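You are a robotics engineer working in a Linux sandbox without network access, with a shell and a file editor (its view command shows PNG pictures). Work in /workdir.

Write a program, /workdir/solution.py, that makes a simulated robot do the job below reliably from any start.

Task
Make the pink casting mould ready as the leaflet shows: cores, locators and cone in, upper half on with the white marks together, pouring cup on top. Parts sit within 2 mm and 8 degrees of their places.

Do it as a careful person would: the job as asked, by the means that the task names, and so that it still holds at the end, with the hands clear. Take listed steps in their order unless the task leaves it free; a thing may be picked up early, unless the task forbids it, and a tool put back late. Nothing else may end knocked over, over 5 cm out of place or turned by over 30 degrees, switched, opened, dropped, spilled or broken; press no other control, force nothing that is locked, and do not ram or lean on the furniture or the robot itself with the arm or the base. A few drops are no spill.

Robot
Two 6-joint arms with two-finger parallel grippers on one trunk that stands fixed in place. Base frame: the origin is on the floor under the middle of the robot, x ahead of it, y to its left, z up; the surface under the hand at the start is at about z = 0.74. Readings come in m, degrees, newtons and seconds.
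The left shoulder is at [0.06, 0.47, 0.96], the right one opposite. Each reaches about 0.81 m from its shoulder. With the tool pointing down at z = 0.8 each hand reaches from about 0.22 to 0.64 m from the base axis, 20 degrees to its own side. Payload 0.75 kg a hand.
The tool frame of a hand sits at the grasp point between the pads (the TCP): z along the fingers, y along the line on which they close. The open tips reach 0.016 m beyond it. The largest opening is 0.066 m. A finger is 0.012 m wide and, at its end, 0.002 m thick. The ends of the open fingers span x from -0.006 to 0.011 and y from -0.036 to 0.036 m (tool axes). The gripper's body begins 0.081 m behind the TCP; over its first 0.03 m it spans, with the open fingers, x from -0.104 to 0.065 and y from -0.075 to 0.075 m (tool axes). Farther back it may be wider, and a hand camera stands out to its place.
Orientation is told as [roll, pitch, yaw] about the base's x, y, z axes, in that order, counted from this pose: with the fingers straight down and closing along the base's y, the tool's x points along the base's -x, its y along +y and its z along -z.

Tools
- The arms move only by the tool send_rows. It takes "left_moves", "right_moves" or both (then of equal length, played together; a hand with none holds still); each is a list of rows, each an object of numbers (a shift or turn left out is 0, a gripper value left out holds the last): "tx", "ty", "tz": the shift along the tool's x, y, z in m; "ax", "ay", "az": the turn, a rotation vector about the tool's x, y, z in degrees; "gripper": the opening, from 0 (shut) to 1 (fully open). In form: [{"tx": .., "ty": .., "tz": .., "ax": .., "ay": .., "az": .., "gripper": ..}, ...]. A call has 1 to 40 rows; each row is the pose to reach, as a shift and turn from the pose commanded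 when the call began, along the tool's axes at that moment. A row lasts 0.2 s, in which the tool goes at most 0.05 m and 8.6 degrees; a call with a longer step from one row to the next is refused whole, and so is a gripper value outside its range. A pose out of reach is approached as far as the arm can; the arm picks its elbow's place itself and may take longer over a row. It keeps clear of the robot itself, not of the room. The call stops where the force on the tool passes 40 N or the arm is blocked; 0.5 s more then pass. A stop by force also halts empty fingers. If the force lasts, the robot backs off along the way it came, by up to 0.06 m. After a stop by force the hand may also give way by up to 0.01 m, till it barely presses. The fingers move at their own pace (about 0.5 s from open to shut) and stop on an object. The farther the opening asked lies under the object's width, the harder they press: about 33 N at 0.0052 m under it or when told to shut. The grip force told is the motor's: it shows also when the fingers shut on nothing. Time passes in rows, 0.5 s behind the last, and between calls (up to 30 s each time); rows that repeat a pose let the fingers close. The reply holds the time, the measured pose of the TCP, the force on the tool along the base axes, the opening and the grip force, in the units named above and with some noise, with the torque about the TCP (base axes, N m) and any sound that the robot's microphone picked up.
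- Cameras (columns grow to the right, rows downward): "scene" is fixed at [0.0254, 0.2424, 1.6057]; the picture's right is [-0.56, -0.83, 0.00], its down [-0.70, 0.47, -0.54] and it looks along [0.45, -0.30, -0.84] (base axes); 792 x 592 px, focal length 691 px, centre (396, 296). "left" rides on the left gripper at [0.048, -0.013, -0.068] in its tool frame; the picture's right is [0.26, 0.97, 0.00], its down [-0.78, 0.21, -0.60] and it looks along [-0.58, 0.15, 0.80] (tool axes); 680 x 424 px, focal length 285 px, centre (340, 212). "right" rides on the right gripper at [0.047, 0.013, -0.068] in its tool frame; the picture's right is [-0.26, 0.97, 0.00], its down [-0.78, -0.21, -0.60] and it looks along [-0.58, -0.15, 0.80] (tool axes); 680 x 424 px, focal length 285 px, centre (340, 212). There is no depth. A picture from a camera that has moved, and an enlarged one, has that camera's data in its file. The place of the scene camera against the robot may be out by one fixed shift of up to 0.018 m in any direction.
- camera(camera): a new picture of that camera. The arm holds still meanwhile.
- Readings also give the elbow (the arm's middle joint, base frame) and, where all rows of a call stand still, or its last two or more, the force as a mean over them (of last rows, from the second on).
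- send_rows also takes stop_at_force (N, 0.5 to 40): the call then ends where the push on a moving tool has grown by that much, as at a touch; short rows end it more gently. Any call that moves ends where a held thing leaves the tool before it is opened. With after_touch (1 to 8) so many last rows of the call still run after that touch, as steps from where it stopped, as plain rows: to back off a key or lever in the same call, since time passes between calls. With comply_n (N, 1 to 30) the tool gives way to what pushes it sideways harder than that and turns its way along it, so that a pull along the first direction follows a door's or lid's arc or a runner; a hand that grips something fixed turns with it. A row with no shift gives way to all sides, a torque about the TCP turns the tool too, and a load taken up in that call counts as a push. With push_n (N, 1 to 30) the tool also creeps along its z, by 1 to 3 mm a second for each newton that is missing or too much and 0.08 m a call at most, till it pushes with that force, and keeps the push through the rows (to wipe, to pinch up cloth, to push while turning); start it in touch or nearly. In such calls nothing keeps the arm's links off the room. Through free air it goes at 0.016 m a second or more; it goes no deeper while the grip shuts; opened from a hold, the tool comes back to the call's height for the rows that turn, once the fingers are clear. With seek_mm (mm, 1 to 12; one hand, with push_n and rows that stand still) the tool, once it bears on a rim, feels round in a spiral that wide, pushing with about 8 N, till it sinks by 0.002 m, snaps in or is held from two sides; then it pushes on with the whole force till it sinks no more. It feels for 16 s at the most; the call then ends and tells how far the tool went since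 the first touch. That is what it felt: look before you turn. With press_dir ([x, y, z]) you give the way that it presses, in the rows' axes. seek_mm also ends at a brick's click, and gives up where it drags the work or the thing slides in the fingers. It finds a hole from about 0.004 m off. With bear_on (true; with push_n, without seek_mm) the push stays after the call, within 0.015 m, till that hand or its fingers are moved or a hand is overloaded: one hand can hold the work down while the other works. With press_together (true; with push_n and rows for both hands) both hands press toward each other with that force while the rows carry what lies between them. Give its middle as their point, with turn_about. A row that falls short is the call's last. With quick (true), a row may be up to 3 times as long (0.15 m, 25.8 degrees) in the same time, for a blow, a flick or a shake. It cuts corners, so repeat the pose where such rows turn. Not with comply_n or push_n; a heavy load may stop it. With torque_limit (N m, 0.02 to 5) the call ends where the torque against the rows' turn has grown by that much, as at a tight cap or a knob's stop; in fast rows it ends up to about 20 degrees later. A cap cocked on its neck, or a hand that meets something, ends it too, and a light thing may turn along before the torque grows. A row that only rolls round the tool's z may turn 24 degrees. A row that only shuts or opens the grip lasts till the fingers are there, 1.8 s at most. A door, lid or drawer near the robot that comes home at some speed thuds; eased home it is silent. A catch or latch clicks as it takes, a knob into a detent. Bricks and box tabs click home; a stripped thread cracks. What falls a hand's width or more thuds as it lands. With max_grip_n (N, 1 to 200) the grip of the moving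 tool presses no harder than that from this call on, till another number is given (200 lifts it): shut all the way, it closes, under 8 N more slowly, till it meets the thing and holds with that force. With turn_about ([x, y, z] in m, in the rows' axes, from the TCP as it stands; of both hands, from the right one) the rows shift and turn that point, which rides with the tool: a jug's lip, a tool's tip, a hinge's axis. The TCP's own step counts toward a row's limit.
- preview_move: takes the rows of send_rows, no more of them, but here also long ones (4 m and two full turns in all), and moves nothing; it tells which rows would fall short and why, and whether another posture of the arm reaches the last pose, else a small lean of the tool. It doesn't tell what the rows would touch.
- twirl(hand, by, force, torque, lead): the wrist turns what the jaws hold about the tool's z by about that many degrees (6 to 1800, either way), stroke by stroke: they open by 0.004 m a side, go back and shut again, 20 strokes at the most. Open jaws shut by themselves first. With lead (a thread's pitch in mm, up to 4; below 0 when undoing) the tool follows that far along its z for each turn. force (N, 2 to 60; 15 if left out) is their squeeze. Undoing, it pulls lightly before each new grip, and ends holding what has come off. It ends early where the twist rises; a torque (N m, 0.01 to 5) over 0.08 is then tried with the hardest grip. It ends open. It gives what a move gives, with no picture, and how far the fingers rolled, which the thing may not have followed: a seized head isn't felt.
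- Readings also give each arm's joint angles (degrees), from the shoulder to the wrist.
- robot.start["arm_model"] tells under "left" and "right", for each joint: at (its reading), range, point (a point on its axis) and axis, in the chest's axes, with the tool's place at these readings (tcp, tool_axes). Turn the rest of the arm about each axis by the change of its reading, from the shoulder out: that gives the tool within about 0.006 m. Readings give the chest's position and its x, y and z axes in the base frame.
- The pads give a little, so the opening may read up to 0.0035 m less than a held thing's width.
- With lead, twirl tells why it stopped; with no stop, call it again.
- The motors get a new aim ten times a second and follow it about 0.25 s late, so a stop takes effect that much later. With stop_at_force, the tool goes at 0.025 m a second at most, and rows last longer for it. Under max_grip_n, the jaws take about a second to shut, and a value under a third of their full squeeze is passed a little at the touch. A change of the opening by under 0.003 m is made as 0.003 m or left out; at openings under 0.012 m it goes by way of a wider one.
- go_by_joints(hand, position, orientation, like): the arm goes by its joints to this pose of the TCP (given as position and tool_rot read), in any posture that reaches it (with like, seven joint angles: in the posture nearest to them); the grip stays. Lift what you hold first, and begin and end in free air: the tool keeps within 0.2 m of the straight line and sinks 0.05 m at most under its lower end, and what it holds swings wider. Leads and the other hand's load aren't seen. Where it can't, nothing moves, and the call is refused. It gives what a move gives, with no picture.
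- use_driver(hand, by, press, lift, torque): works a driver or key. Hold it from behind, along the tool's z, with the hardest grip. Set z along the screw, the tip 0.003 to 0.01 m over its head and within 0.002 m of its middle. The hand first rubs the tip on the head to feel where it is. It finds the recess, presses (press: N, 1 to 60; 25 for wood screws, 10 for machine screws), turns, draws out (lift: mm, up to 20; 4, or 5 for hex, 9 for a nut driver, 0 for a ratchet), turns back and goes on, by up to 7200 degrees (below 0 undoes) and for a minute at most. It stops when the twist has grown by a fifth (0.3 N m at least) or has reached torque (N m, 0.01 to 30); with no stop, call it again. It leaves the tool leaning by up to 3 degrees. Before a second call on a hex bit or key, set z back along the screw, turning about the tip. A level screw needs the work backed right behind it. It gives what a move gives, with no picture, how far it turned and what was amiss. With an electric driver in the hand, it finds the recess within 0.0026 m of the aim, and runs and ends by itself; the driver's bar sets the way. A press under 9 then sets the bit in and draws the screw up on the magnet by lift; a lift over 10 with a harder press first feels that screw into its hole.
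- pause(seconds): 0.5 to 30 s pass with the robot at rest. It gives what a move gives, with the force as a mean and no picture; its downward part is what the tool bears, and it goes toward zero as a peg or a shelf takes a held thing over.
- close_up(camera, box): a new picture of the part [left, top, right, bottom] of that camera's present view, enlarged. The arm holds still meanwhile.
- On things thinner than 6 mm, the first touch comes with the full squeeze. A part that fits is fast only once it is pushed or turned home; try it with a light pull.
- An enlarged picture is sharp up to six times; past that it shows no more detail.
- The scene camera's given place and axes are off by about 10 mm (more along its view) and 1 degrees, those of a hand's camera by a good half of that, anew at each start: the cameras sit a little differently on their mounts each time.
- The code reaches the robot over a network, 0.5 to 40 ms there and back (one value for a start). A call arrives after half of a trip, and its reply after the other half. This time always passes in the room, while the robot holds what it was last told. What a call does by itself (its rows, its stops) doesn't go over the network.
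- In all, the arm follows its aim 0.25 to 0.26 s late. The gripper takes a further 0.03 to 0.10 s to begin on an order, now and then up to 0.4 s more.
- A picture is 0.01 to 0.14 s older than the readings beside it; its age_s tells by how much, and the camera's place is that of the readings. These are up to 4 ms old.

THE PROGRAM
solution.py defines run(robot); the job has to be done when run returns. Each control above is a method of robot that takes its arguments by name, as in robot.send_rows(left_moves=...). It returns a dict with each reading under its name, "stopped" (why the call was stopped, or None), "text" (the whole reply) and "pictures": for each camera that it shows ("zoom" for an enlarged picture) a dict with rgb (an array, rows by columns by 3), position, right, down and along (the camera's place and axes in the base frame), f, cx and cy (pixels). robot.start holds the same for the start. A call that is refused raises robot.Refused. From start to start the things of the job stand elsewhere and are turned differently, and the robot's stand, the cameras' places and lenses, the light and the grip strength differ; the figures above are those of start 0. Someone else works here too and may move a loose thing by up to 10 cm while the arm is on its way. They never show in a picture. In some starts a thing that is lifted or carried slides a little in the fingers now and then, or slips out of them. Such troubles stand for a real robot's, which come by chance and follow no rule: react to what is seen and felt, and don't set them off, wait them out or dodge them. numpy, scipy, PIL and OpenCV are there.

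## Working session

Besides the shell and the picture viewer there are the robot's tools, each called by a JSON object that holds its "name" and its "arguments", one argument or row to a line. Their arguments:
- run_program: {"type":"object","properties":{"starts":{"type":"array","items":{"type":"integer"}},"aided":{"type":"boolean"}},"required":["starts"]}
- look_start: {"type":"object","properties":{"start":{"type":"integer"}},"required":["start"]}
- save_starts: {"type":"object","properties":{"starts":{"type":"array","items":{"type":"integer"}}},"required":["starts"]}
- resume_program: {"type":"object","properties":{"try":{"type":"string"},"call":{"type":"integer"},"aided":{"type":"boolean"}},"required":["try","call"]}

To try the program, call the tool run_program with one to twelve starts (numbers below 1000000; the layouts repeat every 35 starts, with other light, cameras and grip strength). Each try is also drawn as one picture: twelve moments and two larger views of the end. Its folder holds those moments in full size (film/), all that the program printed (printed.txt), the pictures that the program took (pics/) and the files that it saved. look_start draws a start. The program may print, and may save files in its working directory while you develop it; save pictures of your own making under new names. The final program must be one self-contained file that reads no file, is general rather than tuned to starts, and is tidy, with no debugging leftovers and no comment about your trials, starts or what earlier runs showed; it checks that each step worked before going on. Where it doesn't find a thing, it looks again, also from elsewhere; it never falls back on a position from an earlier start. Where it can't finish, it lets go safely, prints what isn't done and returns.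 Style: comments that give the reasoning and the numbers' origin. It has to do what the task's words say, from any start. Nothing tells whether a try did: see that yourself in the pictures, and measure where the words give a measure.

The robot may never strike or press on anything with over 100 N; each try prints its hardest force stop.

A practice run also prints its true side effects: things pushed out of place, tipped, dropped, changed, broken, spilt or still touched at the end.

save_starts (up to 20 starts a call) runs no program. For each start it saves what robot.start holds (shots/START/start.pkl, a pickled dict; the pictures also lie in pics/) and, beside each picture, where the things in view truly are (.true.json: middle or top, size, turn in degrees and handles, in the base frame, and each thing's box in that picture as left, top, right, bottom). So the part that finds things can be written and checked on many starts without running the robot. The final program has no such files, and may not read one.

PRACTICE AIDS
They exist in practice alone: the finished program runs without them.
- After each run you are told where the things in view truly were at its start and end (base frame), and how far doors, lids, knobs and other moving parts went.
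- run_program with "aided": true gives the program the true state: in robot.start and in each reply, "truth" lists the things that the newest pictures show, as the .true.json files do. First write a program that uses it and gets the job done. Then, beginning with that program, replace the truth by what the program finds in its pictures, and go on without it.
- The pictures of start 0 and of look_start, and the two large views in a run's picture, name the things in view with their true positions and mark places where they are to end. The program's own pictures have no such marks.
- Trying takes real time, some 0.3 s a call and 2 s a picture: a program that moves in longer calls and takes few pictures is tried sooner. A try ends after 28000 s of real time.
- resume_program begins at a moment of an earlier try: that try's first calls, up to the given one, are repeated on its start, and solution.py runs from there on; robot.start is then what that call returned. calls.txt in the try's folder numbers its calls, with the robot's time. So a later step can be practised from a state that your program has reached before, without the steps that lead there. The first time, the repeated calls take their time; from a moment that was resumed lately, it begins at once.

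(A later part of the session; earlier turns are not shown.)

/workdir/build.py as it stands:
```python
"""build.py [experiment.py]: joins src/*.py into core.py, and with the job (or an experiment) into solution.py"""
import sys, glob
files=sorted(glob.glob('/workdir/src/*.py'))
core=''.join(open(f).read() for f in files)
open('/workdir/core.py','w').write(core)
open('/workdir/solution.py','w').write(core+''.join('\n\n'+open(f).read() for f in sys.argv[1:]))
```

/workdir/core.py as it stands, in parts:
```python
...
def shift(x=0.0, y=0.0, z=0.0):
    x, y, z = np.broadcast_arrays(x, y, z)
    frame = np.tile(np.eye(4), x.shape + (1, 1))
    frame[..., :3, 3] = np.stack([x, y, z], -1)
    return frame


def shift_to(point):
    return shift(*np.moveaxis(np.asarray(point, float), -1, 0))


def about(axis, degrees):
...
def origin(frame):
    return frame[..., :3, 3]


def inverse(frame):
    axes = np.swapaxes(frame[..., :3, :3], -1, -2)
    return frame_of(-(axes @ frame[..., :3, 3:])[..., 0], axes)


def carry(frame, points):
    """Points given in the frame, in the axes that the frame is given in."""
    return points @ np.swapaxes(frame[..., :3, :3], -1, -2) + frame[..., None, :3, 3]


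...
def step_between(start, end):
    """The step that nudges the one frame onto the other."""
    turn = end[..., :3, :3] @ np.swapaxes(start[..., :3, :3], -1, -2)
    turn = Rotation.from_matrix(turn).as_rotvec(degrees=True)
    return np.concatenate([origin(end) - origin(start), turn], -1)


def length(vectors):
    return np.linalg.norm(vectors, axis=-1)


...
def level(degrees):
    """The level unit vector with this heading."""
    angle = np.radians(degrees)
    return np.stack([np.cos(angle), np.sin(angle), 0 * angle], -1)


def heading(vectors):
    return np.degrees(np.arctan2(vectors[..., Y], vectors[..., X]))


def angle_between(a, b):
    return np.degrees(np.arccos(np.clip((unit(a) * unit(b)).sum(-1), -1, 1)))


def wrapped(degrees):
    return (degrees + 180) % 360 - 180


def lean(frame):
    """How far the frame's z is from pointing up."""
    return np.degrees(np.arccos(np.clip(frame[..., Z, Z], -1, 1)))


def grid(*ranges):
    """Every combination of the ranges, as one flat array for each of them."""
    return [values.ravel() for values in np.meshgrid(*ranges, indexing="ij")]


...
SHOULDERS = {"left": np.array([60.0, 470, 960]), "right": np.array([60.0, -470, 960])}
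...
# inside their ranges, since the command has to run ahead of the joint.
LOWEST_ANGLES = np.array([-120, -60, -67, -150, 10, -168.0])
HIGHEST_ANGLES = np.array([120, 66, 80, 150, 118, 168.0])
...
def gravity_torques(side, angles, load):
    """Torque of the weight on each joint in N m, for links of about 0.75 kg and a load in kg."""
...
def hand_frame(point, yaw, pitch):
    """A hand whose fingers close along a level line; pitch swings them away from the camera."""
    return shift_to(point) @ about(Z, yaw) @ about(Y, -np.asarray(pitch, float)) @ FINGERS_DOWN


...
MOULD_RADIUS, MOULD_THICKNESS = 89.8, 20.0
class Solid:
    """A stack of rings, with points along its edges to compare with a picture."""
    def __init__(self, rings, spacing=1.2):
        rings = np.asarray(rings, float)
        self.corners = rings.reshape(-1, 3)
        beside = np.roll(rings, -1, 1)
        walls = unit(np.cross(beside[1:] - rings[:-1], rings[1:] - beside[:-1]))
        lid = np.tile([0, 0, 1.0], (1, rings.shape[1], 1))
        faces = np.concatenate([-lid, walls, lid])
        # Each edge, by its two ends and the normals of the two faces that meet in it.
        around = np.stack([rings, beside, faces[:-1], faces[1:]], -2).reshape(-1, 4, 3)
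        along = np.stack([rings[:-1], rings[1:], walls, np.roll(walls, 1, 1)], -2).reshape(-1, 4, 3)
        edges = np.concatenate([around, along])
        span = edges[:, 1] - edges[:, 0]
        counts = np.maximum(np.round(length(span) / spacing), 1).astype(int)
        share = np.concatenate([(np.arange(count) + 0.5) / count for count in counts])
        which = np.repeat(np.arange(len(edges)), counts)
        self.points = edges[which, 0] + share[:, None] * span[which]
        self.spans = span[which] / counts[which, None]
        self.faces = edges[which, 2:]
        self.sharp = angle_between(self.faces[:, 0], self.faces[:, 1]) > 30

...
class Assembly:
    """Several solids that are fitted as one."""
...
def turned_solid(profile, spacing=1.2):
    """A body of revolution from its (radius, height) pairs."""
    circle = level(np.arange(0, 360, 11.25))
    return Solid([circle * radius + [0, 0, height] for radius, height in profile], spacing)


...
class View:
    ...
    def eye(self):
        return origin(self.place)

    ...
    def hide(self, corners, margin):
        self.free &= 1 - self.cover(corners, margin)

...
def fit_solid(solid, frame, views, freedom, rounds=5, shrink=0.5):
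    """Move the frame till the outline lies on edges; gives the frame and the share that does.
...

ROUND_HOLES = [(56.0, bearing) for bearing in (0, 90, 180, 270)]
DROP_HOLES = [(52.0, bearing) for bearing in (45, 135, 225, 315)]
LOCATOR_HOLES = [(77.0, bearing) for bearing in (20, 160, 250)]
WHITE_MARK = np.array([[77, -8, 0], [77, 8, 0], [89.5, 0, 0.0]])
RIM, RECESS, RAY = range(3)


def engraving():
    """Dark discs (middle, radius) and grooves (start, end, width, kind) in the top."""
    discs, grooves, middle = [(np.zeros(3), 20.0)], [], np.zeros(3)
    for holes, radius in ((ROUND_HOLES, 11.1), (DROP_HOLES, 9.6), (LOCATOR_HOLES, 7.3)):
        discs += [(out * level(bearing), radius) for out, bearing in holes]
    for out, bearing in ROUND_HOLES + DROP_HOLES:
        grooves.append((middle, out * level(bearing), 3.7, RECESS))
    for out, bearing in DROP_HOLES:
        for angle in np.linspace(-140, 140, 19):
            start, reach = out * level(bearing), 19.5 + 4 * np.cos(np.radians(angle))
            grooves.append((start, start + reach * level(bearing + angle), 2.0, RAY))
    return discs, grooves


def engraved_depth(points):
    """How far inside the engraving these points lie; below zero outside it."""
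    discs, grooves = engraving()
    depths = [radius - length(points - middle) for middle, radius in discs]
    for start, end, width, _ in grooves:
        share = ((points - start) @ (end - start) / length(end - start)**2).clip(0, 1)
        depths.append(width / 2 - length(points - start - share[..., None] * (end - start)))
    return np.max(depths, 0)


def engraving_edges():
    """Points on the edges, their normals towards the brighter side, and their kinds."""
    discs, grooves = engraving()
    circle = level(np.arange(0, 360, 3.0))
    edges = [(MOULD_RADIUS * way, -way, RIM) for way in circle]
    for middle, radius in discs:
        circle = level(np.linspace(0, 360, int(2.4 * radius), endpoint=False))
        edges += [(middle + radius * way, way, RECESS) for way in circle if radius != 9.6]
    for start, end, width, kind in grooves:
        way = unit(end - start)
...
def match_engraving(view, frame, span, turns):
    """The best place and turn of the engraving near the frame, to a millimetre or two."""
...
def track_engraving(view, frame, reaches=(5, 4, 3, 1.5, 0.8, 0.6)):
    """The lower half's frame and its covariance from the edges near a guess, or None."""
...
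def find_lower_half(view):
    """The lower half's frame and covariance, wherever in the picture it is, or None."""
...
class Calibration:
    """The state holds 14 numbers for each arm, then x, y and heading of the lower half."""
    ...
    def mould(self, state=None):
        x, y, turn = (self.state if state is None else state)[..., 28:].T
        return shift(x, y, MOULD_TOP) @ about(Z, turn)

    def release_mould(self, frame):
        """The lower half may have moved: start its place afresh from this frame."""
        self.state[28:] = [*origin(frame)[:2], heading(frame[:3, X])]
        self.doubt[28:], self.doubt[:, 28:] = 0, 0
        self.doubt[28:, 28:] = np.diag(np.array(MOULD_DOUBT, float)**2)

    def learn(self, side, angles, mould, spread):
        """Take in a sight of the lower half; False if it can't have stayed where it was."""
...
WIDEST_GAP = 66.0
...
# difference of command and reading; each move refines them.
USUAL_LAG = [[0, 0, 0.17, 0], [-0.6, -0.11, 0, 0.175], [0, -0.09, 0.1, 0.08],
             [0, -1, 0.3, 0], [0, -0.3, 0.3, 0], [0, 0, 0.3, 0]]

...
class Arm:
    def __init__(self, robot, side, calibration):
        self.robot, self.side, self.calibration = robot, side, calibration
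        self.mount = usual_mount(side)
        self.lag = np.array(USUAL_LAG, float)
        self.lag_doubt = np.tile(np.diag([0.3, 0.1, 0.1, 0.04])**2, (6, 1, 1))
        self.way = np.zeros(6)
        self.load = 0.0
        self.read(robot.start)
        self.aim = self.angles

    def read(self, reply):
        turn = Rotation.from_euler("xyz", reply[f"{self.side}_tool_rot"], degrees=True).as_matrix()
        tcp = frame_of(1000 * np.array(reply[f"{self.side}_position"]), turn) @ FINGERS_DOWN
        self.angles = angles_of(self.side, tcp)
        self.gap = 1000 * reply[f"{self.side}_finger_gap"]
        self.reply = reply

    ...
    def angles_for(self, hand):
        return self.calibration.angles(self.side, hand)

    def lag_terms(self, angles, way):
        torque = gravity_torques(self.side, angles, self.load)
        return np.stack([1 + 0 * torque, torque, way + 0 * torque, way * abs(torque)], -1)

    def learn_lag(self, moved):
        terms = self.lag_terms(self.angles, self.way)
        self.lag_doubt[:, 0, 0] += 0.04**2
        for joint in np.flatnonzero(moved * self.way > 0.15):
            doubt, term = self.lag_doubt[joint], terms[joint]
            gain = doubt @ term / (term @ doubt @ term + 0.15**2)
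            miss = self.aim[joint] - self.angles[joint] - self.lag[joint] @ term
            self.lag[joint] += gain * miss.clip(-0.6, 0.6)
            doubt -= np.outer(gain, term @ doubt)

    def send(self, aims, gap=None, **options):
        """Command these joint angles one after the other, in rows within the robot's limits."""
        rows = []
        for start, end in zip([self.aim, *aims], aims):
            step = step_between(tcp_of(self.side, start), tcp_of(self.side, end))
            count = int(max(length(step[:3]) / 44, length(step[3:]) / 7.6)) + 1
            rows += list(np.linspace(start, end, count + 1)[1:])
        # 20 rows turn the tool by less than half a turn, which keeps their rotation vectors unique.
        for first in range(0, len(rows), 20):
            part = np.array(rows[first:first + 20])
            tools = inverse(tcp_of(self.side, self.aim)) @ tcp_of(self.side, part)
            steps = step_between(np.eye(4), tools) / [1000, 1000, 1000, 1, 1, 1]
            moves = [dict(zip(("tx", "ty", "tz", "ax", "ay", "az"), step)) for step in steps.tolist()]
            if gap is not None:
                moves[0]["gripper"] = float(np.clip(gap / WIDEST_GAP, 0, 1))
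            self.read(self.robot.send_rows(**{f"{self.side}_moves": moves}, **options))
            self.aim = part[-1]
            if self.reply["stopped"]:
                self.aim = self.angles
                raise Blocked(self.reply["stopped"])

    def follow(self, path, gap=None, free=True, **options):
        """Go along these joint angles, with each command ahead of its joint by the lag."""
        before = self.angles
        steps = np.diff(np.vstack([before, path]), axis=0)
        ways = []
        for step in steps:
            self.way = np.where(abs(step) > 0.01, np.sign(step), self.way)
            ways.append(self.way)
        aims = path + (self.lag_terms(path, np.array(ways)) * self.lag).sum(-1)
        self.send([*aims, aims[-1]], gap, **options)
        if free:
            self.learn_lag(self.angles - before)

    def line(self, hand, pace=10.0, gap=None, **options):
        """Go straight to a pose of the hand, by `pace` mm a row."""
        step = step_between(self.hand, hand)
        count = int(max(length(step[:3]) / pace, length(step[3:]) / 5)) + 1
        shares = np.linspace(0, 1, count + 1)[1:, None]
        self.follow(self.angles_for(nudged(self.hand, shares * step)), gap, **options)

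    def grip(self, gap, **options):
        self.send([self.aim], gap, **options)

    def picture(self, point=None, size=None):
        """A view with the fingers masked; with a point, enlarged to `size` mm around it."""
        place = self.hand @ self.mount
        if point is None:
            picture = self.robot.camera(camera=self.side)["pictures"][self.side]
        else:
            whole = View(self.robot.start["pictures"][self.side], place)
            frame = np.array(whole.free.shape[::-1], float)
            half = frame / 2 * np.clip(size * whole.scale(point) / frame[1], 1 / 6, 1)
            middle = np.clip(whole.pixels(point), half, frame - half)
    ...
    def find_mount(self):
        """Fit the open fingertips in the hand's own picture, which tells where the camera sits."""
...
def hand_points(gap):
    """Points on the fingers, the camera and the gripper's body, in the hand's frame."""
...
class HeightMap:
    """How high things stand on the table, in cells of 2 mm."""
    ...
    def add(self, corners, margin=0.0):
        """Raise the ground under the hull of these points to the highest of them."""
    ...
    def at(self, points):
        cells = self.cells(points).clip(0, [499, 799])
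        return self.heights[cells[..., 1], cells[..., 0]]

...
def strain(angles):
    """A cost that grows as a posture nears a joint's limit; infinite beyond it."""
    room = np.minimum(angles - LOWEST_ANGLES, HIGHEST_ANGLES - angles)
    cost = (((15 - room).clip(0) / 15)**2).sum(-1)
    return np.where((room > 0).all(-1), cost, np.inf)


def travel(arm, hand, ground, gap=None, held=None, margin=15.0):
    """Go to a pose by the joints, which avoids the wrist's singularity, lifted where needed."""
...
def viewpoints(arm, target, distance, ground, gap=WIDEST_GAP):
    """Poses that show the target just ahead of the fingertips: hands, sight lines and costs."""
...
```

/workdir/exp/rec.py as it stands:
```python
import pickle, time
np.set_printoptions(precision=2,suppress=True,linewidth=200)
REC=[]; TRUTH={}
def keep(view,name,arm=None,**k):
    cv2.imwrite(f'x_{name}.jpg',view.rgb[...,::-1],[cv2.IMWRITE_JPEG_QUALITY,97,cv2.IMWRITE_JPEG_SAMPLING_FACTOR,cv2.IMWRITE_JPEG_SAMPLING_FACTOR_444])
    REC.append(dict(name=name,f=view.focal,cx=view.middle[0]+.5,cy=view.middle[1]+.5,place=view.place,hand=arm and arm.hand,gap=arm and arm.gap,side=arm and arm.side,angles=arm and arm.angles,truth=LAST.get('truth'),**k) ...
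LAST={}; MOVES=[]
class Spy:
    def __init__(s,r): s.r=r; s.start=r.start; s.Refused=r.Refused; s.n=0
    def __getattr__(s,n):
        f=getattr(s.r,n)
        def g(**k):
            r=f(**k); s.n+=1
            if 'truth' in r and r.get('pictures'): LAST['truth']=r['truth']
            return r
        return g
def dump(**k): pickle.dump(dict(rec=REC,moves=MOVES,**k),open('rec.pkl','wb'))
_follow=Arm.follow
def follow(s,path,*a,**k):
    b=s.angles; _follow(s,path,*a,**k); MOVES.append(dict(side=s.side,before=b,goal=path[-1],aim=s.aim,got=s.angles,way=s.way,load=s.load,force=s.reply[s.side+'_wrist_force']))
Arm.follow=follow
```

```bash
cd /workdir && python3 - <<'EOF'
p='/workdir/src/b_shapes.py'; s=open(p).read()
s=s.replace("self.sharp = angle_between(self.faces[:, 0], self.faces[:, 1]) > 30","self.sharp = angle_between(self.faces[:, 0], self.faces[:, 1]) > 46")
s+='''

ROUND_HOLES = [(56.0, bearing) for bearing in (0, 90, 180, 270)]
DROP_HOLES = [(52.0, bearing) for bearing in (45, 135, 225, 315)]
LOCATOR_HOLES = [(77.0, bearing) for bearing in (20, 160, 250)]
DROP_SECTION = np.vstack([6.5 * level(np.arange(-120, 121, 40.0)), [[-11.5, 0.8, 0], [-11.5, -0.8, 0]]])


class Kind:
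    """A kind of part: its shape, where it goes, and how it can rest and be held.

    seats: its places in the lower half's frame. grip_height: where the fingers take it, high
    enough to leave them over the hole. rests: the (lean, spin) pairs in which it lies still.
    keyed: its heading matters. two_ended: both ends are alike.
    """

    def __init__(self, name, solid, holes, depth, grip_height, rests=(), keyed=False,
                 two_ended=False):
        self.name, self.solid, self.depth = name, solid, depth
        self.seats = [about(Z, float(bearing)) @ shift(out, 0, -depth) for out, bearing in holes]
        self.rests, self.keyed, self.two_ended = [(0, 0), *rests], keyed, two_ended
        self.grip_height = grip_height
        self.height = solid.corners[:, Z].max()
        self.radius = length(solid.corners[:, :2]).max()
        self.middle = np.array([0, 0, self.height / 2])

    def flipped(self, frame):
        return frame @ shift(z=self.height) @ about(X, 180.0)

    def resting(self, point, yaw, tip, spin=0.0):
        """The frame of such a part, tipped over and spun, that rests on this point."""
        turned = about(Z, yaw) @ about(Y, np.asarray(tip, float)) @ about(Z, np.asarray(spin, float))
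        turned = turned @ shift_to(-self.middle)
        lowest = carry(turned, self.solid.corners)[..., Z].min(-1)
        return shift_to(point) @ shift(z=-lowest) @ turned


DOME = [(7 * np.cos(angle), 13 + 7 * np.sin(angle)) for angle in np.radians([0, 18, 36, 54, 72, 86])]
CONE = Kind("cone", turned_solid([(12, 0), (13, 1), (13, 13.9), (2, 24)]), [(0, 0)], 6, 12.5,
            [(90, 0), (137, 0)])
DROP = Kind("drop core", Solid([DROP_SECTION * size + [0, 0, height]
                                for size, height in ((0.8, 0), (1, 2.1), (1, 19.9), (0.8, 22))]),
            DROP_HOLES, 10, 17, [(90, spin) for spin in (-120.6, -100, -60, -20, 20, 60, 100, 120.6)],
            keyed=True, two_ended=True)
ROUND = Kind("round core", turned_solid([(5.6, 0), (7, 2.3), (7, 19.7), (5.6, 22)]), ROUND_HOLES,
             10, 17, [(90, 0)], two_ended=True)
LOCATOR = Kind("locator", turned_solid([(6, 0), (7, 1), *DOME]), LOCATOR_HOLES, 6, 12.3, [(90, 0)])
UPPER = Kind("upper half", Assembly([turned_solid([(MOULD_RADIUS, 0), (MOULD_RADIUS, 20)], 4),
                                     turned_solid([(18, 20), (18, 42), (12, 42.01), (12, 41)])]),
             [(0, 0)], 0, 31, keyed=True)
CUP = Kind("pouring cup", Assembly([turned_solid([(10.8, 0), (11.8, 1), (11.8, 11)]),
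                                    turned_solid([(16, 14), (16, 16), (26, 36), (26, 46),
                                                  (24, 46.01), (24, 45)])]),
           [(0, 0)], -28, 41, [(67, 0), (180, 0)])
LEAFLET_ORDER = [CONE, DROP, ROUND, LOCATOR, UPPER, CUP]
'''
open(p,'w').write(s)
p='/workdir/src/c_vision.py'; s=open(p).read()
i=s.index("ROUND_HOLES = ["); j=s.index("WHITE_MARK = ")
s=s[:i]+s[j:]
open(p,'w').write(s)
p='/workdir/src/a_geometry.py'; s=open(p).read()
s=s.replace("[-120, -60, -67, -150, 10, -168.0]","[-120, -60, -59, -150, 10, -168.0]")
open(p,'w').write(s)
p='/workdir/src/d_arm.py'; s=open(p).read()
i=s.index("    def lag_terms("); j=s.index("    def send(")
s=s[:i]+'''    def lag_terms(self, angles, way):
        torque = gravity_torques(self.side, angles, self.load)
        one = np.ones_like(torque)
        return np.stack([one, torque, way * one, way * abs(torque), one], -1)

    def forget_ripple(self, steps):
        """The last term is the friction's local ripple, which fades over some degrees of travel."""
        kept = np.exp(-abs(steps).sum(0) / 5 - 0.1)
        self.lag[:, 4] *= kept
        self.lag_doubt[:, 4] *= kept[:, None]
        self.lag_doubt[:, :, 4] *= kept[:, None]
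        self.lag_doubt[:, 4, 4] += (1 - kept**2) * 0.2**2

    def learn_lag(self, moved):
        terms = self.lag_terms(self.angles, self.way)
        misses = self.aim - self.angles - (self.lag * terms).sum(1)
        # A joint that stuck tells something only if it was pulled harder than thought needed.
        telling = (self.way != 0) & ((moved * self.way > 0.05) | (misses * self.way > 0))
        for joint in np.flatnonzero(telling):
            doubt, term = self.lag_doubt[joint], terms[joint]
            gain = doubt @ term / (term @ doubt @ term + 0.1**2)
            self.lag[joint] += gain * misses[joint].clip(-0.8, 0.8)
            doubt -= np.outer(gain, term @ doubt)

'''+s[j:]
i=s.index("    def follow("); j=s.index("    def line(")
s=s[:i]+'''    def follow(self, path, gap=None, free=True, **options):
        """Go along these joint angles, with each command ahead of its joint by the lag.

        A joint that is to stay is commanded to the middle of its friction, where it sticks.
        """
        before = self.angles
        steps = np.diff(np.vstack([before, path]), axis=0)
        ways = np.sign(steps) * (abs(steps).sum(0) > STILL)
        self.way = ways[-1]
        self.forget_ripple(steps)
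        aims = path + (self.lag_terms(path, ways) * self.lag).sum(-1)
        self.send([*aims, aims[-1]], gap, **options)
        if free:
            self.learn_lag(self.angles - before)

    def settle(self, hand, tolerance, tries=5):
        """Correct till the fingertips are within the tolerance sideways and twice that in height."""
        for _ in range(tries):
            miss = step_between(self.hand, hand)
            turned = length(miss[3:]) > 1.5
            if length(miss[:3] * [1, 1, 0.5]) < tolerance and not turned:
                return
            if turned:
                self.follow(self.angles_for(hand)[None])
                continue
            # The three big joints alone make up for a small error of the wrist.
            near = self.calibration.hand(self.side, self.angles + 0.01 * np.eye(6)[:3])
            slopes = (origin(near) - origin(self.hand)).T / 0.01
            step = np.linalg.solve(slopes.T @ slopes + 0.05 * np.eye(3), slopes.T @ miss[:3])
            self.follow((self.angles + np.r_[step, 0, 0, 0])[None])

'''+s[j:]
s=s.replace('''USUAL_LAG = [[0, 0, 0.17, 0], [-0.6, -0.11, 0, 0.175], [0, -0.09, 0.1, 0.08],
             [0, -1, 0.3, 0], [0, -0.3, 0.3, 0], [0, 0, 0.3, 0]]''','''USUAL_LAG = [[0, 0, 0.15, 0, 0], [-0.4, -0.16, 0.2, 0.14, 0], [0, -0.1, 0.15, 0.08, 0],
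             [0, -0.7, 0.15, 0, 0], [0, -0.7, 0.22, 0, 0], [0, 0, 0.22, 0, 0]]
STILL = np.array([0.025, 0.04, 0.05, 0.1, 0.1, 0.2])''')
s=s.replace("np.diag([0.3, 0.1, 0.1, 0.04])**2","np.diag([0.2, 0.05, 0.1, 0.03, 0.2])**2")
open(p,'w').write(s)
EOF
cat > src/f_plan.py <<'EOF'


# ---------------------------------------------------------------------------
# Planning. A part goes from one pose to another if one arm can hold it in the
# same way at both. Where it can't go straight to its seat (it lies on its side,
# or only the other arm reaches the seat), it is set down and taken anew.
# ---------------------------------------------------------------------------

REGRASP_COST = 6.0


class Holds:
    """The ways to hold a kind of part: hand frames in the part's frame."""

    def __init__(self, kind):
        yaws, pitches = grid(np.arange(0, 360, 10.0), np.arange(-180, 180, 5.0))
        hands = hand_frame([0, 0, kind.grip_height], yaws, pitches)
        self.costs = np.where((kind is UPPER) & (abs(pitches) > 40), np.inf, 0.0)
        # Holds of a round part that differ only in yaw are the same hold.
        self.groups = np.arange(len(hands)) if kind.keyed else np.arange(len(hands)) % 72
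        self.on_tip = np.zeros(len(hands), bool)
        if kind is DROP:
            # Its facets lie flat on the pads at 10 and 30 degrees; beyond, a pad meets the tip.
            askew = abs(wrapped(2 * yaws)) / 2
            self.on_tip = askew > 30
            self.costs = np.select([self.on_tip, askew % 20 == 0], [2.0, 0.4], askew / 100)
            # Taken by its two ends it can be rolled to a side on which it is easier to take.
            sides, rolls = grid([-90.0, 90.0], np.arange(0, 360, 10.0))
            ends = shift(-1.5, 0, 11) @ about(Z, rolls) @ about(X, sides)
            hands = np.concatenate([hands, ends])
            self.costs = np.r_[self.costs, np.zeros(len(ends))]
            self.on_tip = np.r_[self.on_tip, np.zeros(len(ends), bool)]
            self.groups = np.arange(len(hands))
        gripped = kind.solid.corners[kind.solid.corners[:, Z] > 30 * (kind is UPPER) - 1]
        across = carry(inverse(hands), gripped)[..., Y]
        self.widths = np.ptp(across, axis=1)
        # The tips reach 2.5 mm past the part's axis, so that the pads bear on it, not their ends.
        self.hands = hands @ shift(0, (across.max(1) + across.min(1)) / 2, 2.5)


HOLDS = {kind: Holds(kind) for kind in LEAFLET_ORDER}


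def opening_for(width):
    return np.minimum(width + 11, WIDEST_GAP)


def pose_costs(arm, hands, gap, ground):
    """How awkward these poses of the hand are; infinite where out of reach or too near a thing."""
    tilts = 180 - lean(hands)
    costs = strain(arm.angles_for(hands)) + (tilts / 35)**2
    good = np.flatnonzero(np.isfinite(costs))
    costs[good] += strain(arm.angles_for(shift(z=35) @ hands[good])) / 4
    points = hand_points(gap)
    tips = points[:, Z] > -20
    for chunk in np.array_split(good, len(good) // 2000 + 1):
        placed = carry(hands[chunk], points)
        room = placed[..., Z] - ground.at(placed)
        body = room[:, ~tips].min(1, initial=99)
        blocked = (room[:, tips].min(1, initial=99) < 0) | (body < 6)
        costs[chunk] += np.where(blocked, np.inf, ((22 - body).clip(0) / 10)**2)
    return costs


def hold_costs(arm, kind, frames, ground):
    """The cost of each hold at each of these poses of the part."""
    holds = HOLDS[kind]
    up = frames[:, Z, :3]
    usable = ((up @ holds.hands[:, :3, Z].T < -np.cos(np.radians(51)))
              & (abs(up @ holds.hands[:, :3, Y].T) < np.sin(np.radians(6))) & np.isfinite(holds.costs))
    # A pad can take a drop core's tip only if that points well up from the table.
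    usable &= ~holds.on_tip | (up[:, [X]] < -0.3) | (abs(up[:, [Z]]) > 0.9)
    which, how = np.nonzero(usable)
    costs = np.full(usable.shape, np.inf, np.float32)
    gaps = 4 * np.ceil(opening_for(holds.widths[how]) / 4)
    for gap in np.unique(gaps):
        some = gaps == gap
        hands = frames[which[some]] @ holds.hands[how[some]]
        costs[which[some], how[some]] = pose_costs(arm, hands, gap, ground) + holds.costs[how[some]]
    return costs


def by_group(kind, costs):
    return costs if kind.keyed else costs.reshape(len(costs), -1, 72).min(1)


def variants(kind, frame):
    """The frames that describe the same pose; a round part is spun so that its y is level."""
    if not kind.keyed:
        frame = frame @ about(Z, heading(-frame[Z, :3]))
    return np.array([frame, kind.flipped(frame)] if kind.two_ended else [frame])


def plan_transfer(arms, kind, frame, seats, spots, ground):
    """The first step of the cheapest way to one of the seats, or None.

    Gives the arm, the hand's pose, the grip's width, the part's frame as it is meant to be held,
    the poses at which to put it (the seats first) and the cost that is left from each.
    """
    starts = variants(kind, frame)
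    takes = [hold_costs(arm, kind, starts, ground) for arm in arms]
    targets, left = np.array(seats), np.zeros(len(seats))
    puts = [by_group(kind, hold_costs(arm, kind, targets, ground)) for arm in arms]

    def onward():
        return [(put + left[:, None]).min(0) for put in puts]

    def totals():
        return np.array([take + rest[HOLDS[kind].groups] for take, rest in zip(takes, onward())])

    for rests in ([(0, 0)], [rest for rest in kind.rests if rest[0] == 90 and abs(rest[1]) < 70]):
        if totals().min() < REGRASP_COST * (1 if rests == [(0, 0)] else 2.5) or not len(spots):
            break
        yaws = np.arange(0, 360, 30.0) if kind.keyed or rests != [(0, 0)] else [0.0]
        spot, yaw, rest = grid(np.arange(len(spots)), yaws, np.arange(len(rests)))
        if not len(rest):
            break
        stages = kind.resting(spots[spot], yaw, *np.array(rests)[rest].T)
        puts = [np.vstack([put, by_group(kind, hold_costs(arm, kind, stages, ground))])
                for arm, put in zip(arms, puts)]
        targets, left = np.concatenate([targets, stages]), np.r_[left, np.full(len(stages), np.inf)]
        for _ in range(3):
            via = np.min([(put + rest).min(1) for put, rest in zip(puts, onward())], 0)
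            left = np.minimum(left, via + REGRASP_COST)
    costs = totals()
    if not np.isfinite(costs.min()):
        return None
    arm, start, hold = np.unravel_index(costs.argmin(), costs.shape)
    hand = starts[start] @ HOLDS[kind].hands[hold]
    return arms[arm], hand, HOLDS[kind].widths[hold], starts[start], targets, left


def plan_put(arm, kind, held, targets, left, ground):
    """The best target for the part as it truly sits in the hand: its number and pose, or None."""
    spins = about(Z, np.zeros(1) if kind.keyed else np.arange(0, 360, 5.0))
    which, spin = grid(np.flatnonzero(np.isfinite(left)), np.arange(len(spins)))
    frames = targets[which] @ spins[spin]
    hands = frames @ inverse(held)
    usable = (lean(hands) > 125) & (abs(hands[:, Z, Y]) < np.sin(np.radians(12)))
    which, frames, hands = which[usable], frames[usable], hands[usable]
    costs = pose_costs(arm, hands, opening_for(arm.gap), ground) + left[which]
    costs += abs(arm.angles_for(hands) - arm.angles).max(1, initial=0) / 400
    if not np.isfinite(costs).any():
        return None
    return which[costs.argmin()], frames[costs.argmin()]
EOF
cat > exp/e7.py <<'EOF'
KN={'drop core':DROP,'round core':ROUND,'domed locator':LOCATOR,'spreader cone':CONE,'upper mould half':UPPER,'pouring cup':CUP}
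def sync(arm):
    r=arm.reply; arm.read(arm.robot.go_by_joints(hand=arm.side,position=r[arm.side+'_position'],orientation=r[arm.side+'_tool_rot'],like=r[arm.side+'_joint angles']))
def park(arm,ground): travel(arm,hand_frame([380,SHOULDERS[arm.side][Y]*.95,1000],0.,0.),ground,66)
def run(robot):
    robot=Spy(robot); cal=Calibration(); arms={s:Arm(robot,s,cal) for s in('left','right')}
    things={}
    def note():
        for t in LAST['truth']:
            if t['name'] in KN or 'mould' in t['name']: things[(t['name'],tuple(t['centre']))]=t
    LAST['truth']=robot.start['truth']; note()
    B=np.array([t for t in things.values() if t['name'] in('mould board','lower mould half')][-1]['centre'])*1000
    placed=[]
    def make_ground(skip=None):
        g=HeightMap(); g.add(np.array([[B[0]+a,B[1]+b,752] for a in(-120,120) for b in(-335,335)]),2)
        g.add(np.array([[B[0]+230,-350,1000],[B[0]+230,50,1000],[999,50,1000],[999,-350,1000.]]))
        g.add(B*[1,1,0]+[70,280,766]+level(np.arange(0,360,30.))*20,3)
        g.add(np.array([[200,B[1]+360,800],[700,B[1]+360,800],[700,700,800],[200,700,800.]]))
        if cal.state[28]: g.add(origin(cal.mould())+level(np.arange(0,360,10.))*90,0)
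        for t in things.values():
            if t is skip or t['name'] not in KN: continue
            k=KN[t['name']]; c=np.array(t['centre'])*1000
            g.add(np.r_[c[:2],t['foot_top_z'][1]*1000]+level(np.arange(0,360,20.))*(k.radius if t['tilt']<5 else k.radius+5),3)
        for k,f in placed: g.add(carry(cal.mould()@f,k.solid.corners),3)
        return g
    ground=make_ground()
    for a in arms.values(): sync(a); a.find_mount()
    park(arms['left'],ground)
    def sight(a,v,span=35):
        f=None
        if cal.state[28]: f=track_engraving(v,cal.mould(),(2,1.5,.8,.6)) if span==0 else None
        if cal.state[28] and f is None: f=track_engraving(v,match_engraving(v,cal.mould(),35,(-8,-4,0,4,8)))
        if f is None: f=find_lower_half(v)
        if f is None: print('mould not seen'); return None
        if not cal.state[28]: cal.release_mould(f[0])
        if not cal.learn(a.side,a.angles,*f): print('mould moved',step_between(cal.mould(),f[0])); cal.release_mould(f[0]); cal.learn(a.side,a.angles,*f)
        return f[0]
    for side in('right','left'):
        a=arms[side]; seen=[]
        for d in (280,200,260,200,170):
            h,s,c=viewpoints(a,origin(cal.mould()) if cal.state[28] else B,d,ground); q=a.angles_for(h)
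            c=c+(angle_between(s,[0,0,-1])/45)**4
            for q0 in seen: c=c+3*np.exp(-(length(q-q0)/70)**2)
            j=np.argmin(c); seen.append(q[j]); travel(a,h[j],ground,66); sight(a,a.picture()); note()
        park(a,ground)
    off=origin(cal.mould())-np.array([t for t in things.values() if t['name']=='lower mould half'][0]['centre'])*1000-[0,0,10]
    cur=None; n=0
    def show(name,v,a,kind,f):
        keep(v,name,a,kind=kind.name,frame=f)
    def in_hand(a,kind,held,name,wide=1.):
        f=a.hand@held; v=a.picture(carry(f,kind.middle[None])[0],40); ax=a.hand[:3,:3]; z=np.zeros(3)
        fr=[np.r_[ax[:,0]*1.5,z],np.r_[ax[:,2]*1.5,z],np.r_[ax[:,1]*.4,z],np.r_[z,ax[:,1]*5],np.r_[z,np.cross(ax[:,1],f[:3,2])*1.5]]+[np.r_[z,f[:3,2]*8]]*kind.keyed
        f2,sc=fit_solid(kind.solid,f,[v],np.array(fr)*wide,6,.6); show(name,v,a,kind,f2); h2=inverse(a.hand)@f2
        print('   in hand %s %.2f'%(name,sc),step_between(held@shift_to(kind.middle),h2@shift_to(kind.middle)),'gap',a.gap); return h2
    for kind in (CONE,DROP,ROUND,LOCATOR):
        free=list(kind.seats)
        for key,t in list(things.items()):
            if KN.get(t['name']) is not kind or t['tilt']>5: continue
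            n+=1; ground=make_ground(t); c=np.array(t['centre'])*1000+off
            f=shift(c[0],c[1],t['foot_top_z'][0]*1000)
            plan=plan_transfer(list(arms.values()),kind,f@about(Z,t['yaw']+90.),[cal.mould()@s for s in free],np.zeros((0,3)),ground)
            if plan is None: print(n,kind.name,'no direct plan'); continue
            a=plan[0]
            if cur not in(None,a): park(cur,ground)
            cur=a; g2=make_ground()
            h,s,cst=viewpoints(a,c,150,g2); j=np.argmin(cst+((angle_between(s,[0,0,-1])-25)/25)**2+abs(a.angles_for(h)-a.angles_for(plan[1])).max(1)/60); travel(a,h[j],g2,66); v=a.picture(c,60)
            f,sc=max([fit_solid(kind.solid,f@about(Z,y),[v],np.diag([3,3,.5,0,0,8.])[[0,1,2]+[5]*kind.keyed],5,.55) for y in (np.arange(0,360,30.) if kind.keyed else [0.])],key=lambda x:x[1])
            show(f'{n}a',v,a,kind,f); print(n,kind.name,'seen %.2f'%sc,origin(f)-c,'yaw',round(heading(f[:3,0])-t['yaw']) if kind.keyed else '')
            if sc<.3: continue
            plan=plan_transfer([a],kind,f,[cal.mould()@s for s in free],np.zeros((0,3)),ground)
            if plan is None: continue
            a,hand,width,f,targets,left=plan
            travel(a,shift(z=25)@hand,g2,opening_for(width)); a.line(hand,7); e=step_between(hand,a.hand); a.settle(hand,1.2,2)
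            print('   grasp',a.side,'tilt %.0f'%(180-lean(hand)),'camdown' if hand[2,0]<0 else 'camup',e[:3],step_between(hand,a.hand)[:3])
            held=inverse(a.hand)@f; a.grip(0,max_grip_n=GRIP); del things[key]
            a.line(shift(z=30)@a.hand,8); held=in_hand(a,kind,held,f'{n}b')
            put=plan_put(a,kind,held,targets,left,ground)
            if put is None: print('no put'); a.line(hand); a.grip(30); a.line(shift(z=30)@hand); continue
            i,goal=put; rel=inverse(cal.mould())@goal
            travel(a,shift(z=kind.depth+14)@goal@inverse(held),ground,held=carry(held,kind.solid.corners))
            def look(tag):
                nonlocal held
                held=in_hand(a,kind,held,f'{n}{tag}',.4); v=a.picture(); v.hide(carry(a.hand@held,kind.solid.corners),2)
                before=a.hand; m=sight(a,v,0); keep(v,f'{n}{tag}w',a,mould=m)
                if m is None: return cal.mould()@rel
                return a.hand@inverse(before)@m@rel
            goal=look('c'); hand=goal@inverse(held)
            a.line(shift(z=kind.depth+2)@hand,4); e=step_between(hand,a.hand); k0=robot.n; a.settle(shift(z=kind.depth+2)@hand,.5,4)
            print('   above',e,'->',step_between(hand,a.hand)[:3],robot.n-k0,'tries')
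            a.line(shift(z=1)@hand,2.5,free=False); print('   down',step_between(hand,a.hand),a.reply[a.side+'_wrist_force'])
            goal=look('d'); print('   RESULT',kind.name,step_between(goal,a.hand@held))
            a.grip(opening_for(width)); a.line(shift(z=30)@a.hand,8)
            v=a.picture(carry(goal,kind.middle[None])[0],45); show(f'{n}e',v,a,kind,goal)
            tt=min([u for u in LAST['truth'] if u['name']==t['name']] or [t],key=lambda u:length(np.array(u['centre'])*1000+off-origin(goal)))
            print('   TRUTH',np.array(tt['centre'])*1000+off-carry(goal,kind.middle[None])[0],tt['tilt'])
            placed.append((kind,free.pop(i)))
    dump(); print(robot.n,'calls')
GRIP=12
EOF
python3 - <<'EOF'
p='/workdir/exp/rec.py'; s=open(p).read()
s=s.replace("            if 'truth' in r and","""            extra=[l for l in r.get('text','').split('\\n') if n in('send_rows','go_by_joints') and not l.startswith(('clock','left_','right_','chest'))]
            if extra and ' '.join(extra)[:25] not in LAST: print('TEXT',s.n,extra); LAST[' '.join(extra)[:25]]=1
            if 'truth' in r and""")
open(p,'w').write(s)
EOF
python3 build.py exp/rec.py exp/e7.py; python3 -c "
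import time;t=time.time()
from core import *
print(time.time()-t)"
```

```text
0.49062013626098633
```

{"name": "run_program", "arguments": {
  "starts": [18,31],
  "aided": true
}}

```text
start 18: the program ran to its end; ended at 496 s after 312 calls; force stops 0; side effects: none; picture: runs/011_start18/film.png
truly, at the start (base frame, m): lower mould half middle [0.395, -0.056, 0.762], turned -1.0 degrees; drop core middle [0.332, 0.062, 0.763], turned -80.0 degrees; drop core middle [0.368, 0.109, 0.763], turned -60.0 degrees; drop core middle [0.47, 0.125, 0.763], turned 119.0 degrees; drop core middle [0.276, -0.085, 0.751], turned -123.0 degrees; round core middle [0.33, 0.109, 0.763], turned -90.0 degrees; round core middle [0.383, 0.243, 0.763], turned -91.0 degrees; round core middle [0.417, 0.208, 0.763], turned -164.0 degrees; round core middle [0.434, 0.062, 0.763], turned -90.0 degrees; domed locator middle [0.529, 0.142, 0.762], turned -46.0 degrees; domed locator middle [0.382, 0.062, 0.762], turned -90.0 degrees; domed locator middle [0.55, -0.004, 0.75], turned 14.0 degrees; spreader cone middle [0.527, -0.135, 0.764], turned -28.0 degrees; upper mould half middle [0.425, -0.286, 0.773], turned -179.0 degrees; pouring cup middle [0.52, 0.202, 0.775], turned 90.0 degrees; mould board middle [0.41, -0.073, 0.753], turned -90.0 degrees
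truly, at the end (base frame, m): lower mould half middle [0.394, -0.056, 0.762], turned -1.0 degrees; drop core middle [0.36, -0.02, 0.773], turned -136.0 degrees; drop core middle [0.427, -0.089, 0.778], turned 40.0 degrees; drop core middle [0.431, -0.02, 0.779], turned 134.0 degrees; round core middle [0.393, 0.003, 0.779], turned -124.0 degrees; round core middle [0.338, -0.055, 0.773], turned -3.0 degrees; round core middle [0.45, -0.057, 0.773], turned 143.0 degrees; round core middle [0.392, -0.112, 0.773], turned -71.0 degrees; domed locator middle [0.32, -0.027, 0.778], turned -74.0 degrees; domed locator middle [0.421, 0.016, 0.776], turned -91.0 degrees; domed locator middle [0.418, -0.129, 0.776], turned -53.0 degrees; spreader cone middle [0.394, -0.056, 0.778], turned -25.0 degrees; upper mould half middle [0.379, -0.282, 0.773], turned -180.0 degrees; pouring cup middle [0.52, 0.201, 0.775], turned 89.0 degrees; mould board middle [0.408, -0.073, 0.753], turned -90.0 degrees; folded work t-shirt middle [0.422, 0.441, 0.769], turned -89.0 degrees
 13.0
   above [ 0.4   0.32 13.19 -0.1   0.05  0.08] -> [ 0.17  0.13 12.38] 2 tries
   down [-0.2   0.93  1.36  0.04  0.02 -0.05] [-0.6, 2.9, 2.4]
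   in hand 8d 0.58 [-0.56  0.07  0.19 -0.13 -4.65  0.06] gap 13.0
   RESULT round core [ 0.39 -0.35  1.08 -3.62 -2.99 -0.13]
   TRUTH [-1.44  0.33 -0.42] 0
9 round core seen 0.80 [ -0.12  -0.47 -11.25] yaw 
   grasp right tilt 25 camdown [-1.33 -0.53 -4.03] [1.06 0.36 2.55]
   in hand 9b 0.84 [-1.65 -0.73 -1.3  -0.27 -0.45  0.13] gap 13.0
   in hand 9c 0.73 [-0.    0.02  0.07 -0.02  0.06  0.01] gap 13.0
   above [-0.47 -0.31 11.62 -0.2  -0.03 -0.13] -> [-0.42 -1.1  11.03] 4 tries
   down [ 0.1   0.05  2.3   0.03 -0.18  0.33] [-2.7, -1.3, 1.7]
   in hand 9d 0.62 [ 0.36  0.1  -0.33 -0.21  0.67  0.1 ] gap 13.2
   RESULT round core [-0.31 -0.27  2.23 -0.5   0.33  0.45]
   TRUTH [-1.3   0.54 -0.27] 0
10 locator seen 0.82 [ -0.34  -1.79 -11.8 ] yaw 
   grasp left tilt 5 camup [-2.03  0.46 -2.38] [ 0.61 -0.83  2.53]
   in hand 10b 0.90 [-0.17  0.1  -2.69  0.67  2.65  0.07] gap 13.2
   in hand 10c 0.85 [-0.09  0.05  0.21  0.34  0.27  0.02] gap 13.2
   above [ 0.54 -0.49  9.61 -0.05 -0.13  0.1 ] -> [ 0.12 -0.4   8.01] 4 tries
   down [ 0.49 -0.34  3.41 -0.14 -0.13  0.12] [-0.3, -0.1, 6.9]
   in hand 10d 0.87 [ 0.45 -0.09 -1.17  0.1  -1.1   0.  ] gap 13.2
   RESULT locator [ 0.5  -0.58  5.05  0.93 -0.27  0.06]
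   TRUTH [-2.77  1.2   2.45] 18
11 locator seen 0.89 [ -0.54  -1.55 -10.51] yaw 
   grasp left tilt 5 camup [-0.76  1.15 -1.39] [-0.76 -0.43  1.05]
   in hand 11b 0.92 [-0.46  0.73  0.16  0.81  0.03  0.07] gap 13.0
   in hand 11c 0.90 [-0.37  0.09  0.86 -0.91  0.83 -0.07] gap 13.0
   above [-0.81  0.75  7.12  0.01  0.02  0.11] -> [-0.02 -0.1   8.64] 1 tries
   down [-0.62  0.03  1.31  0.01  0.12  0.02] [0.1, -0.2, 1.1]
   in hand 11d 0.79 [ 0.32  0.07 -0.97 -1.33 -3.22 -0.07] gap 13.0
   RESULT locator [-0.72 -0.37  2.35 -1.3   3.39  0.  ]
   TRUTH [-1.38  0.76 -0.39] 0
12 locator seen 0.91 [  0.88   0.61 -10.39] yaw 
   grasp right tilt 30 camdown [ 0.47 -0.12  0.86] [ 0.47 -0.12  0.86]
   in hand 12b 0.92 [ 0.44 -0.59 -1.22  0.27  3.58 -0.16] gap 13.2
   in hand 12c 0.93 [ 0.57  0.08 -0.8   0.28 -3.52 -0.18] gap 13.2
   above [ 0.19  0.05  8.19 -0.1  -0.03 -0.02] -> [0.19 0.05 8.19] 0 tries
   down [ 0.42  0.37  2.   -0.07 -0.16  0.12] [0.3, -0.1, 2.2]
   in hand 12d 0.44 [-0.92 -0.23  1.28  1.14  0.5  -0.64] gap 13.2
   RESULT locator [ 0.96 -0.74  1.32 -0.97  0.96  0.06]
   TRUTH [-0.69  0.64  0.04] 0
312 calls

start 31: the program ran to its end; ended at 370 s after 268 calls; force stops 0; side effects: none; picture: runs/011_start31/film.png
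truly, at the start (base frame, m): lower mould half middle [0.324, -0.016, 0.762], turned -92.0 degrees; drop core middle [0.45, 0.065, 0.763], turned 51.0 degrees; drop core middle [0.384, 0.158, 0.763], turned -115.0 degrees; drop core middle [0.412, 0.269, 0.763], turned 47.0 degrees; drop core middle [0.549, 0.046, 0.751], turned -160.0 degrees; round core middle [0.465, 0.118, 0.763], turned 90.0 degrees; round core middle [0.353, 0.21, 0.763], turned 1.0 degrees; round core middle [0.361, 0.277, 0.763], turned 57.0 degrees; round core middle [0.338, 0.116, 0.763], turned -135.0 degrees; domed locator middle [0.494, 0.222, 0.762], turned 77.0 degrees; domed locator middle [0.403, 0.099, 0.762], turned -16.0 degrees; domed locator middle [0.517, 0.088, 0.762], turned 108.0 degrees; spreader cone middle [0.488, 0.05, 0.764], turned -100.0 degrees; upper mould half middle [0.461, -0.264, 0.773], turned -90.0 degrees; pouring cup middle [0.572, 0.27, 0.76], turned -3.0 degrees; mould board middle [0.41, -0.023, 0.753], turned -90.0 degrees
truly, at the end (base frame, m): lower mould half middle [0.324, -0.016, 0.762], turned -92.0 degrees; drop core middle [0.361, 0.017, 0.773], turned 131.0 degrees; drop core middle [0.29, 0.021, 0.777], turned -137.0 degrees; drop core middle [0.288, -0.05, 0.773], turned -47.0 degrees; drop core middle [0.549, 0.046, 0.751], turned -160.0 degrees; round core middle [0.326, 0.04, 0.773], turned 73.0 degrees; round core middle [0.268, -0.014, 0.773], turned 14.0 degrees; round core middle [0.38, -0.018, 0.773], turned 30.0 degrees; round core middle [0.32, -0.069, 0.778], turned -26.0 degrees; domed locator middle [0.353, 0.055, 0.776], turned 41.0 degrees; domed locator middle [0.25, -0.039, 0.776], turned 2.0 degrees; domed locator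 middle [0.516, 0.088, 0.762], turned 108.0 degrees; spreader cone middle [0.324, -0.016, 0.778], turned -134.0 degrees; upper mould half middle [0.461, -0.264, 0.773], turned -90.0 degrees; pouring cup middle [0.572, 0.27, 0.76], turned -3.0 degrees; mould board middle [0.41, -0.023, 0.753], turned -90.0 degrees
.  ] gap 13.100000000000001
   RESULT round core [-0.36  0.11  1.05 -0.32  0.3   0.44]
   TRUTH [ 0.2  -1.03 -0.09] 0
8 round core seen 0.78 [  0.88   0.12 -11.06] yaw 
   grasp left tilt 5 camup [ 0.62 -0.85  1.23] [ 0.28  0.91 -0.2 ]
   in hand 8b 0.87 [ 0.13 -0.84  0.14  0.01  1.03 -0.  ] gap 12.8
   in hand 8c 0.82 [ 0.12  0.   -0.09  0.03  0.05  0.  ] gap 12.9
   above [ 0.24 -0.82 14.46 -0.27 -0.19  0.09] -> [ 0.49  0.05 13.55] 4 tries
   down [ 0.92 -0.1   2.11  0.05 -0.01  0.32] [-4.9, 6.1, 1.4]
   in hand 8d 0.63 [ 0.07 -0.16 -0.34  0.63 -1.1   0.04] gap 13.0
   RESULT round core [0.56 0.22 2.15 1.09 0.7  0.35]
   TRUTH [ 0.33  0.31 -0.32] 0
9 round core seen 0.85 [ -0.12   0.27 -10.87] yaw 
   grasp left tilt 10 camdown [-0.57 -0.08  0.23] [-0.57 -0.08  0.23]
   in hand 9b 0.96 [ 0.32  0.11 -1.24 -0.01  0.87  0.01] gap 13.2
   in hand 9c 0.85 [ 0.07 -0.02  0.1   0.06  0.26 -0.01] gap 13.2
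   above [-0.57  1.17  9.14  0.26  0.15 -0.08] -> [ 0.02  0.   11.95] 4 tries
   down [ 1.45 -2.49  8.82 -0.78 -0.38  0.22] [-5.0, 7.4, 7.6]
   in hand 9d 0.88 [ 0.46 -0.02 -1.06  0.01  2.13 -0.  ] gap 13.2
   RESULT round core [ 1.08 -1.54  9.84  1.46 -0.19  0.22]
   TRUTH [-1.03  2.78  5.13] 42
10 locator seen 0.89 [ -0.07   0.44 -11.39] yaw 
   grasp left tilt 0 camdown [-0.28  0.95 -0.33] [-0.28  0.95 -0.33]
   in hand 10b 0.90 [-2.67  0.14  0.38  0.75  6.81 -0.07] gap 13.2
   in hand 10c 0.77 [ 0.21 -0.07 -0.31  0.3  -0.03 -0.05] gap 13.2
   above [ 0.31 -0.07  8.46  0.2  -0.31  0.11] -> [ 0.31 -0.07  8.46] 0 tries
   down [-0.66 -0.58  3.09 -0.24 -0.11  0.04] [1.1, -1.4, 3.1]
   in hand 10d 0.87 [ 0.71 -0.05 -1.05  0.31 -2.53 -0.04] gap 13.2
   RESULT locator [-0.55 -0.09  4.48 -1.93  1.85 -0.01]
   TRUTH [-0.24 -0.36  0.18] 0
11 locator seen 0.86 [ -0.2   -0.18 -10.37] yaw 
   grasp left tilt 0 camdown [-0.46  0.48  0.82] [-0.46  0.48  0.82]
   in hand 11b 0.93 [-0.01 -0.3  -1.71  1.21  2.04 -0.01] gap 12.9
   in hand 11c 0.92 [-0.33  0.05  0.45  0.16  1.95 -0.01] gap 12.9
   above [-0.1   0.93  6.69  0.3   0.15 -0.07] -> [-0.38  0.14  7.12] 4 tries
   down [-0.54  0.1   2.4   0.15 -0.01  0.06] [0.8, 0.7, 1.8]
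   in hand 11d 0.84 [-0.6   0.2   0.68 -2.18 -1.62  0.2 ] gap 12.9
   RESULT locator [-1.13 -0.8   1.8  -2.4   0.78  0.04]
   TRUTH [ 0.09 -0.23 -0.17] 0
12 locator seen 0.96 [  0.45  -0.74 -10.78] yaw 
   grasp left tilt 15 camdown [0.16 0.25 0.74] [0.16 0.25 0.74]
   in hand 12b 0.94 [-1.22  0.46 -2.62  1.29  4.07 -0.48] gap 12.8
no put
268 calls
```

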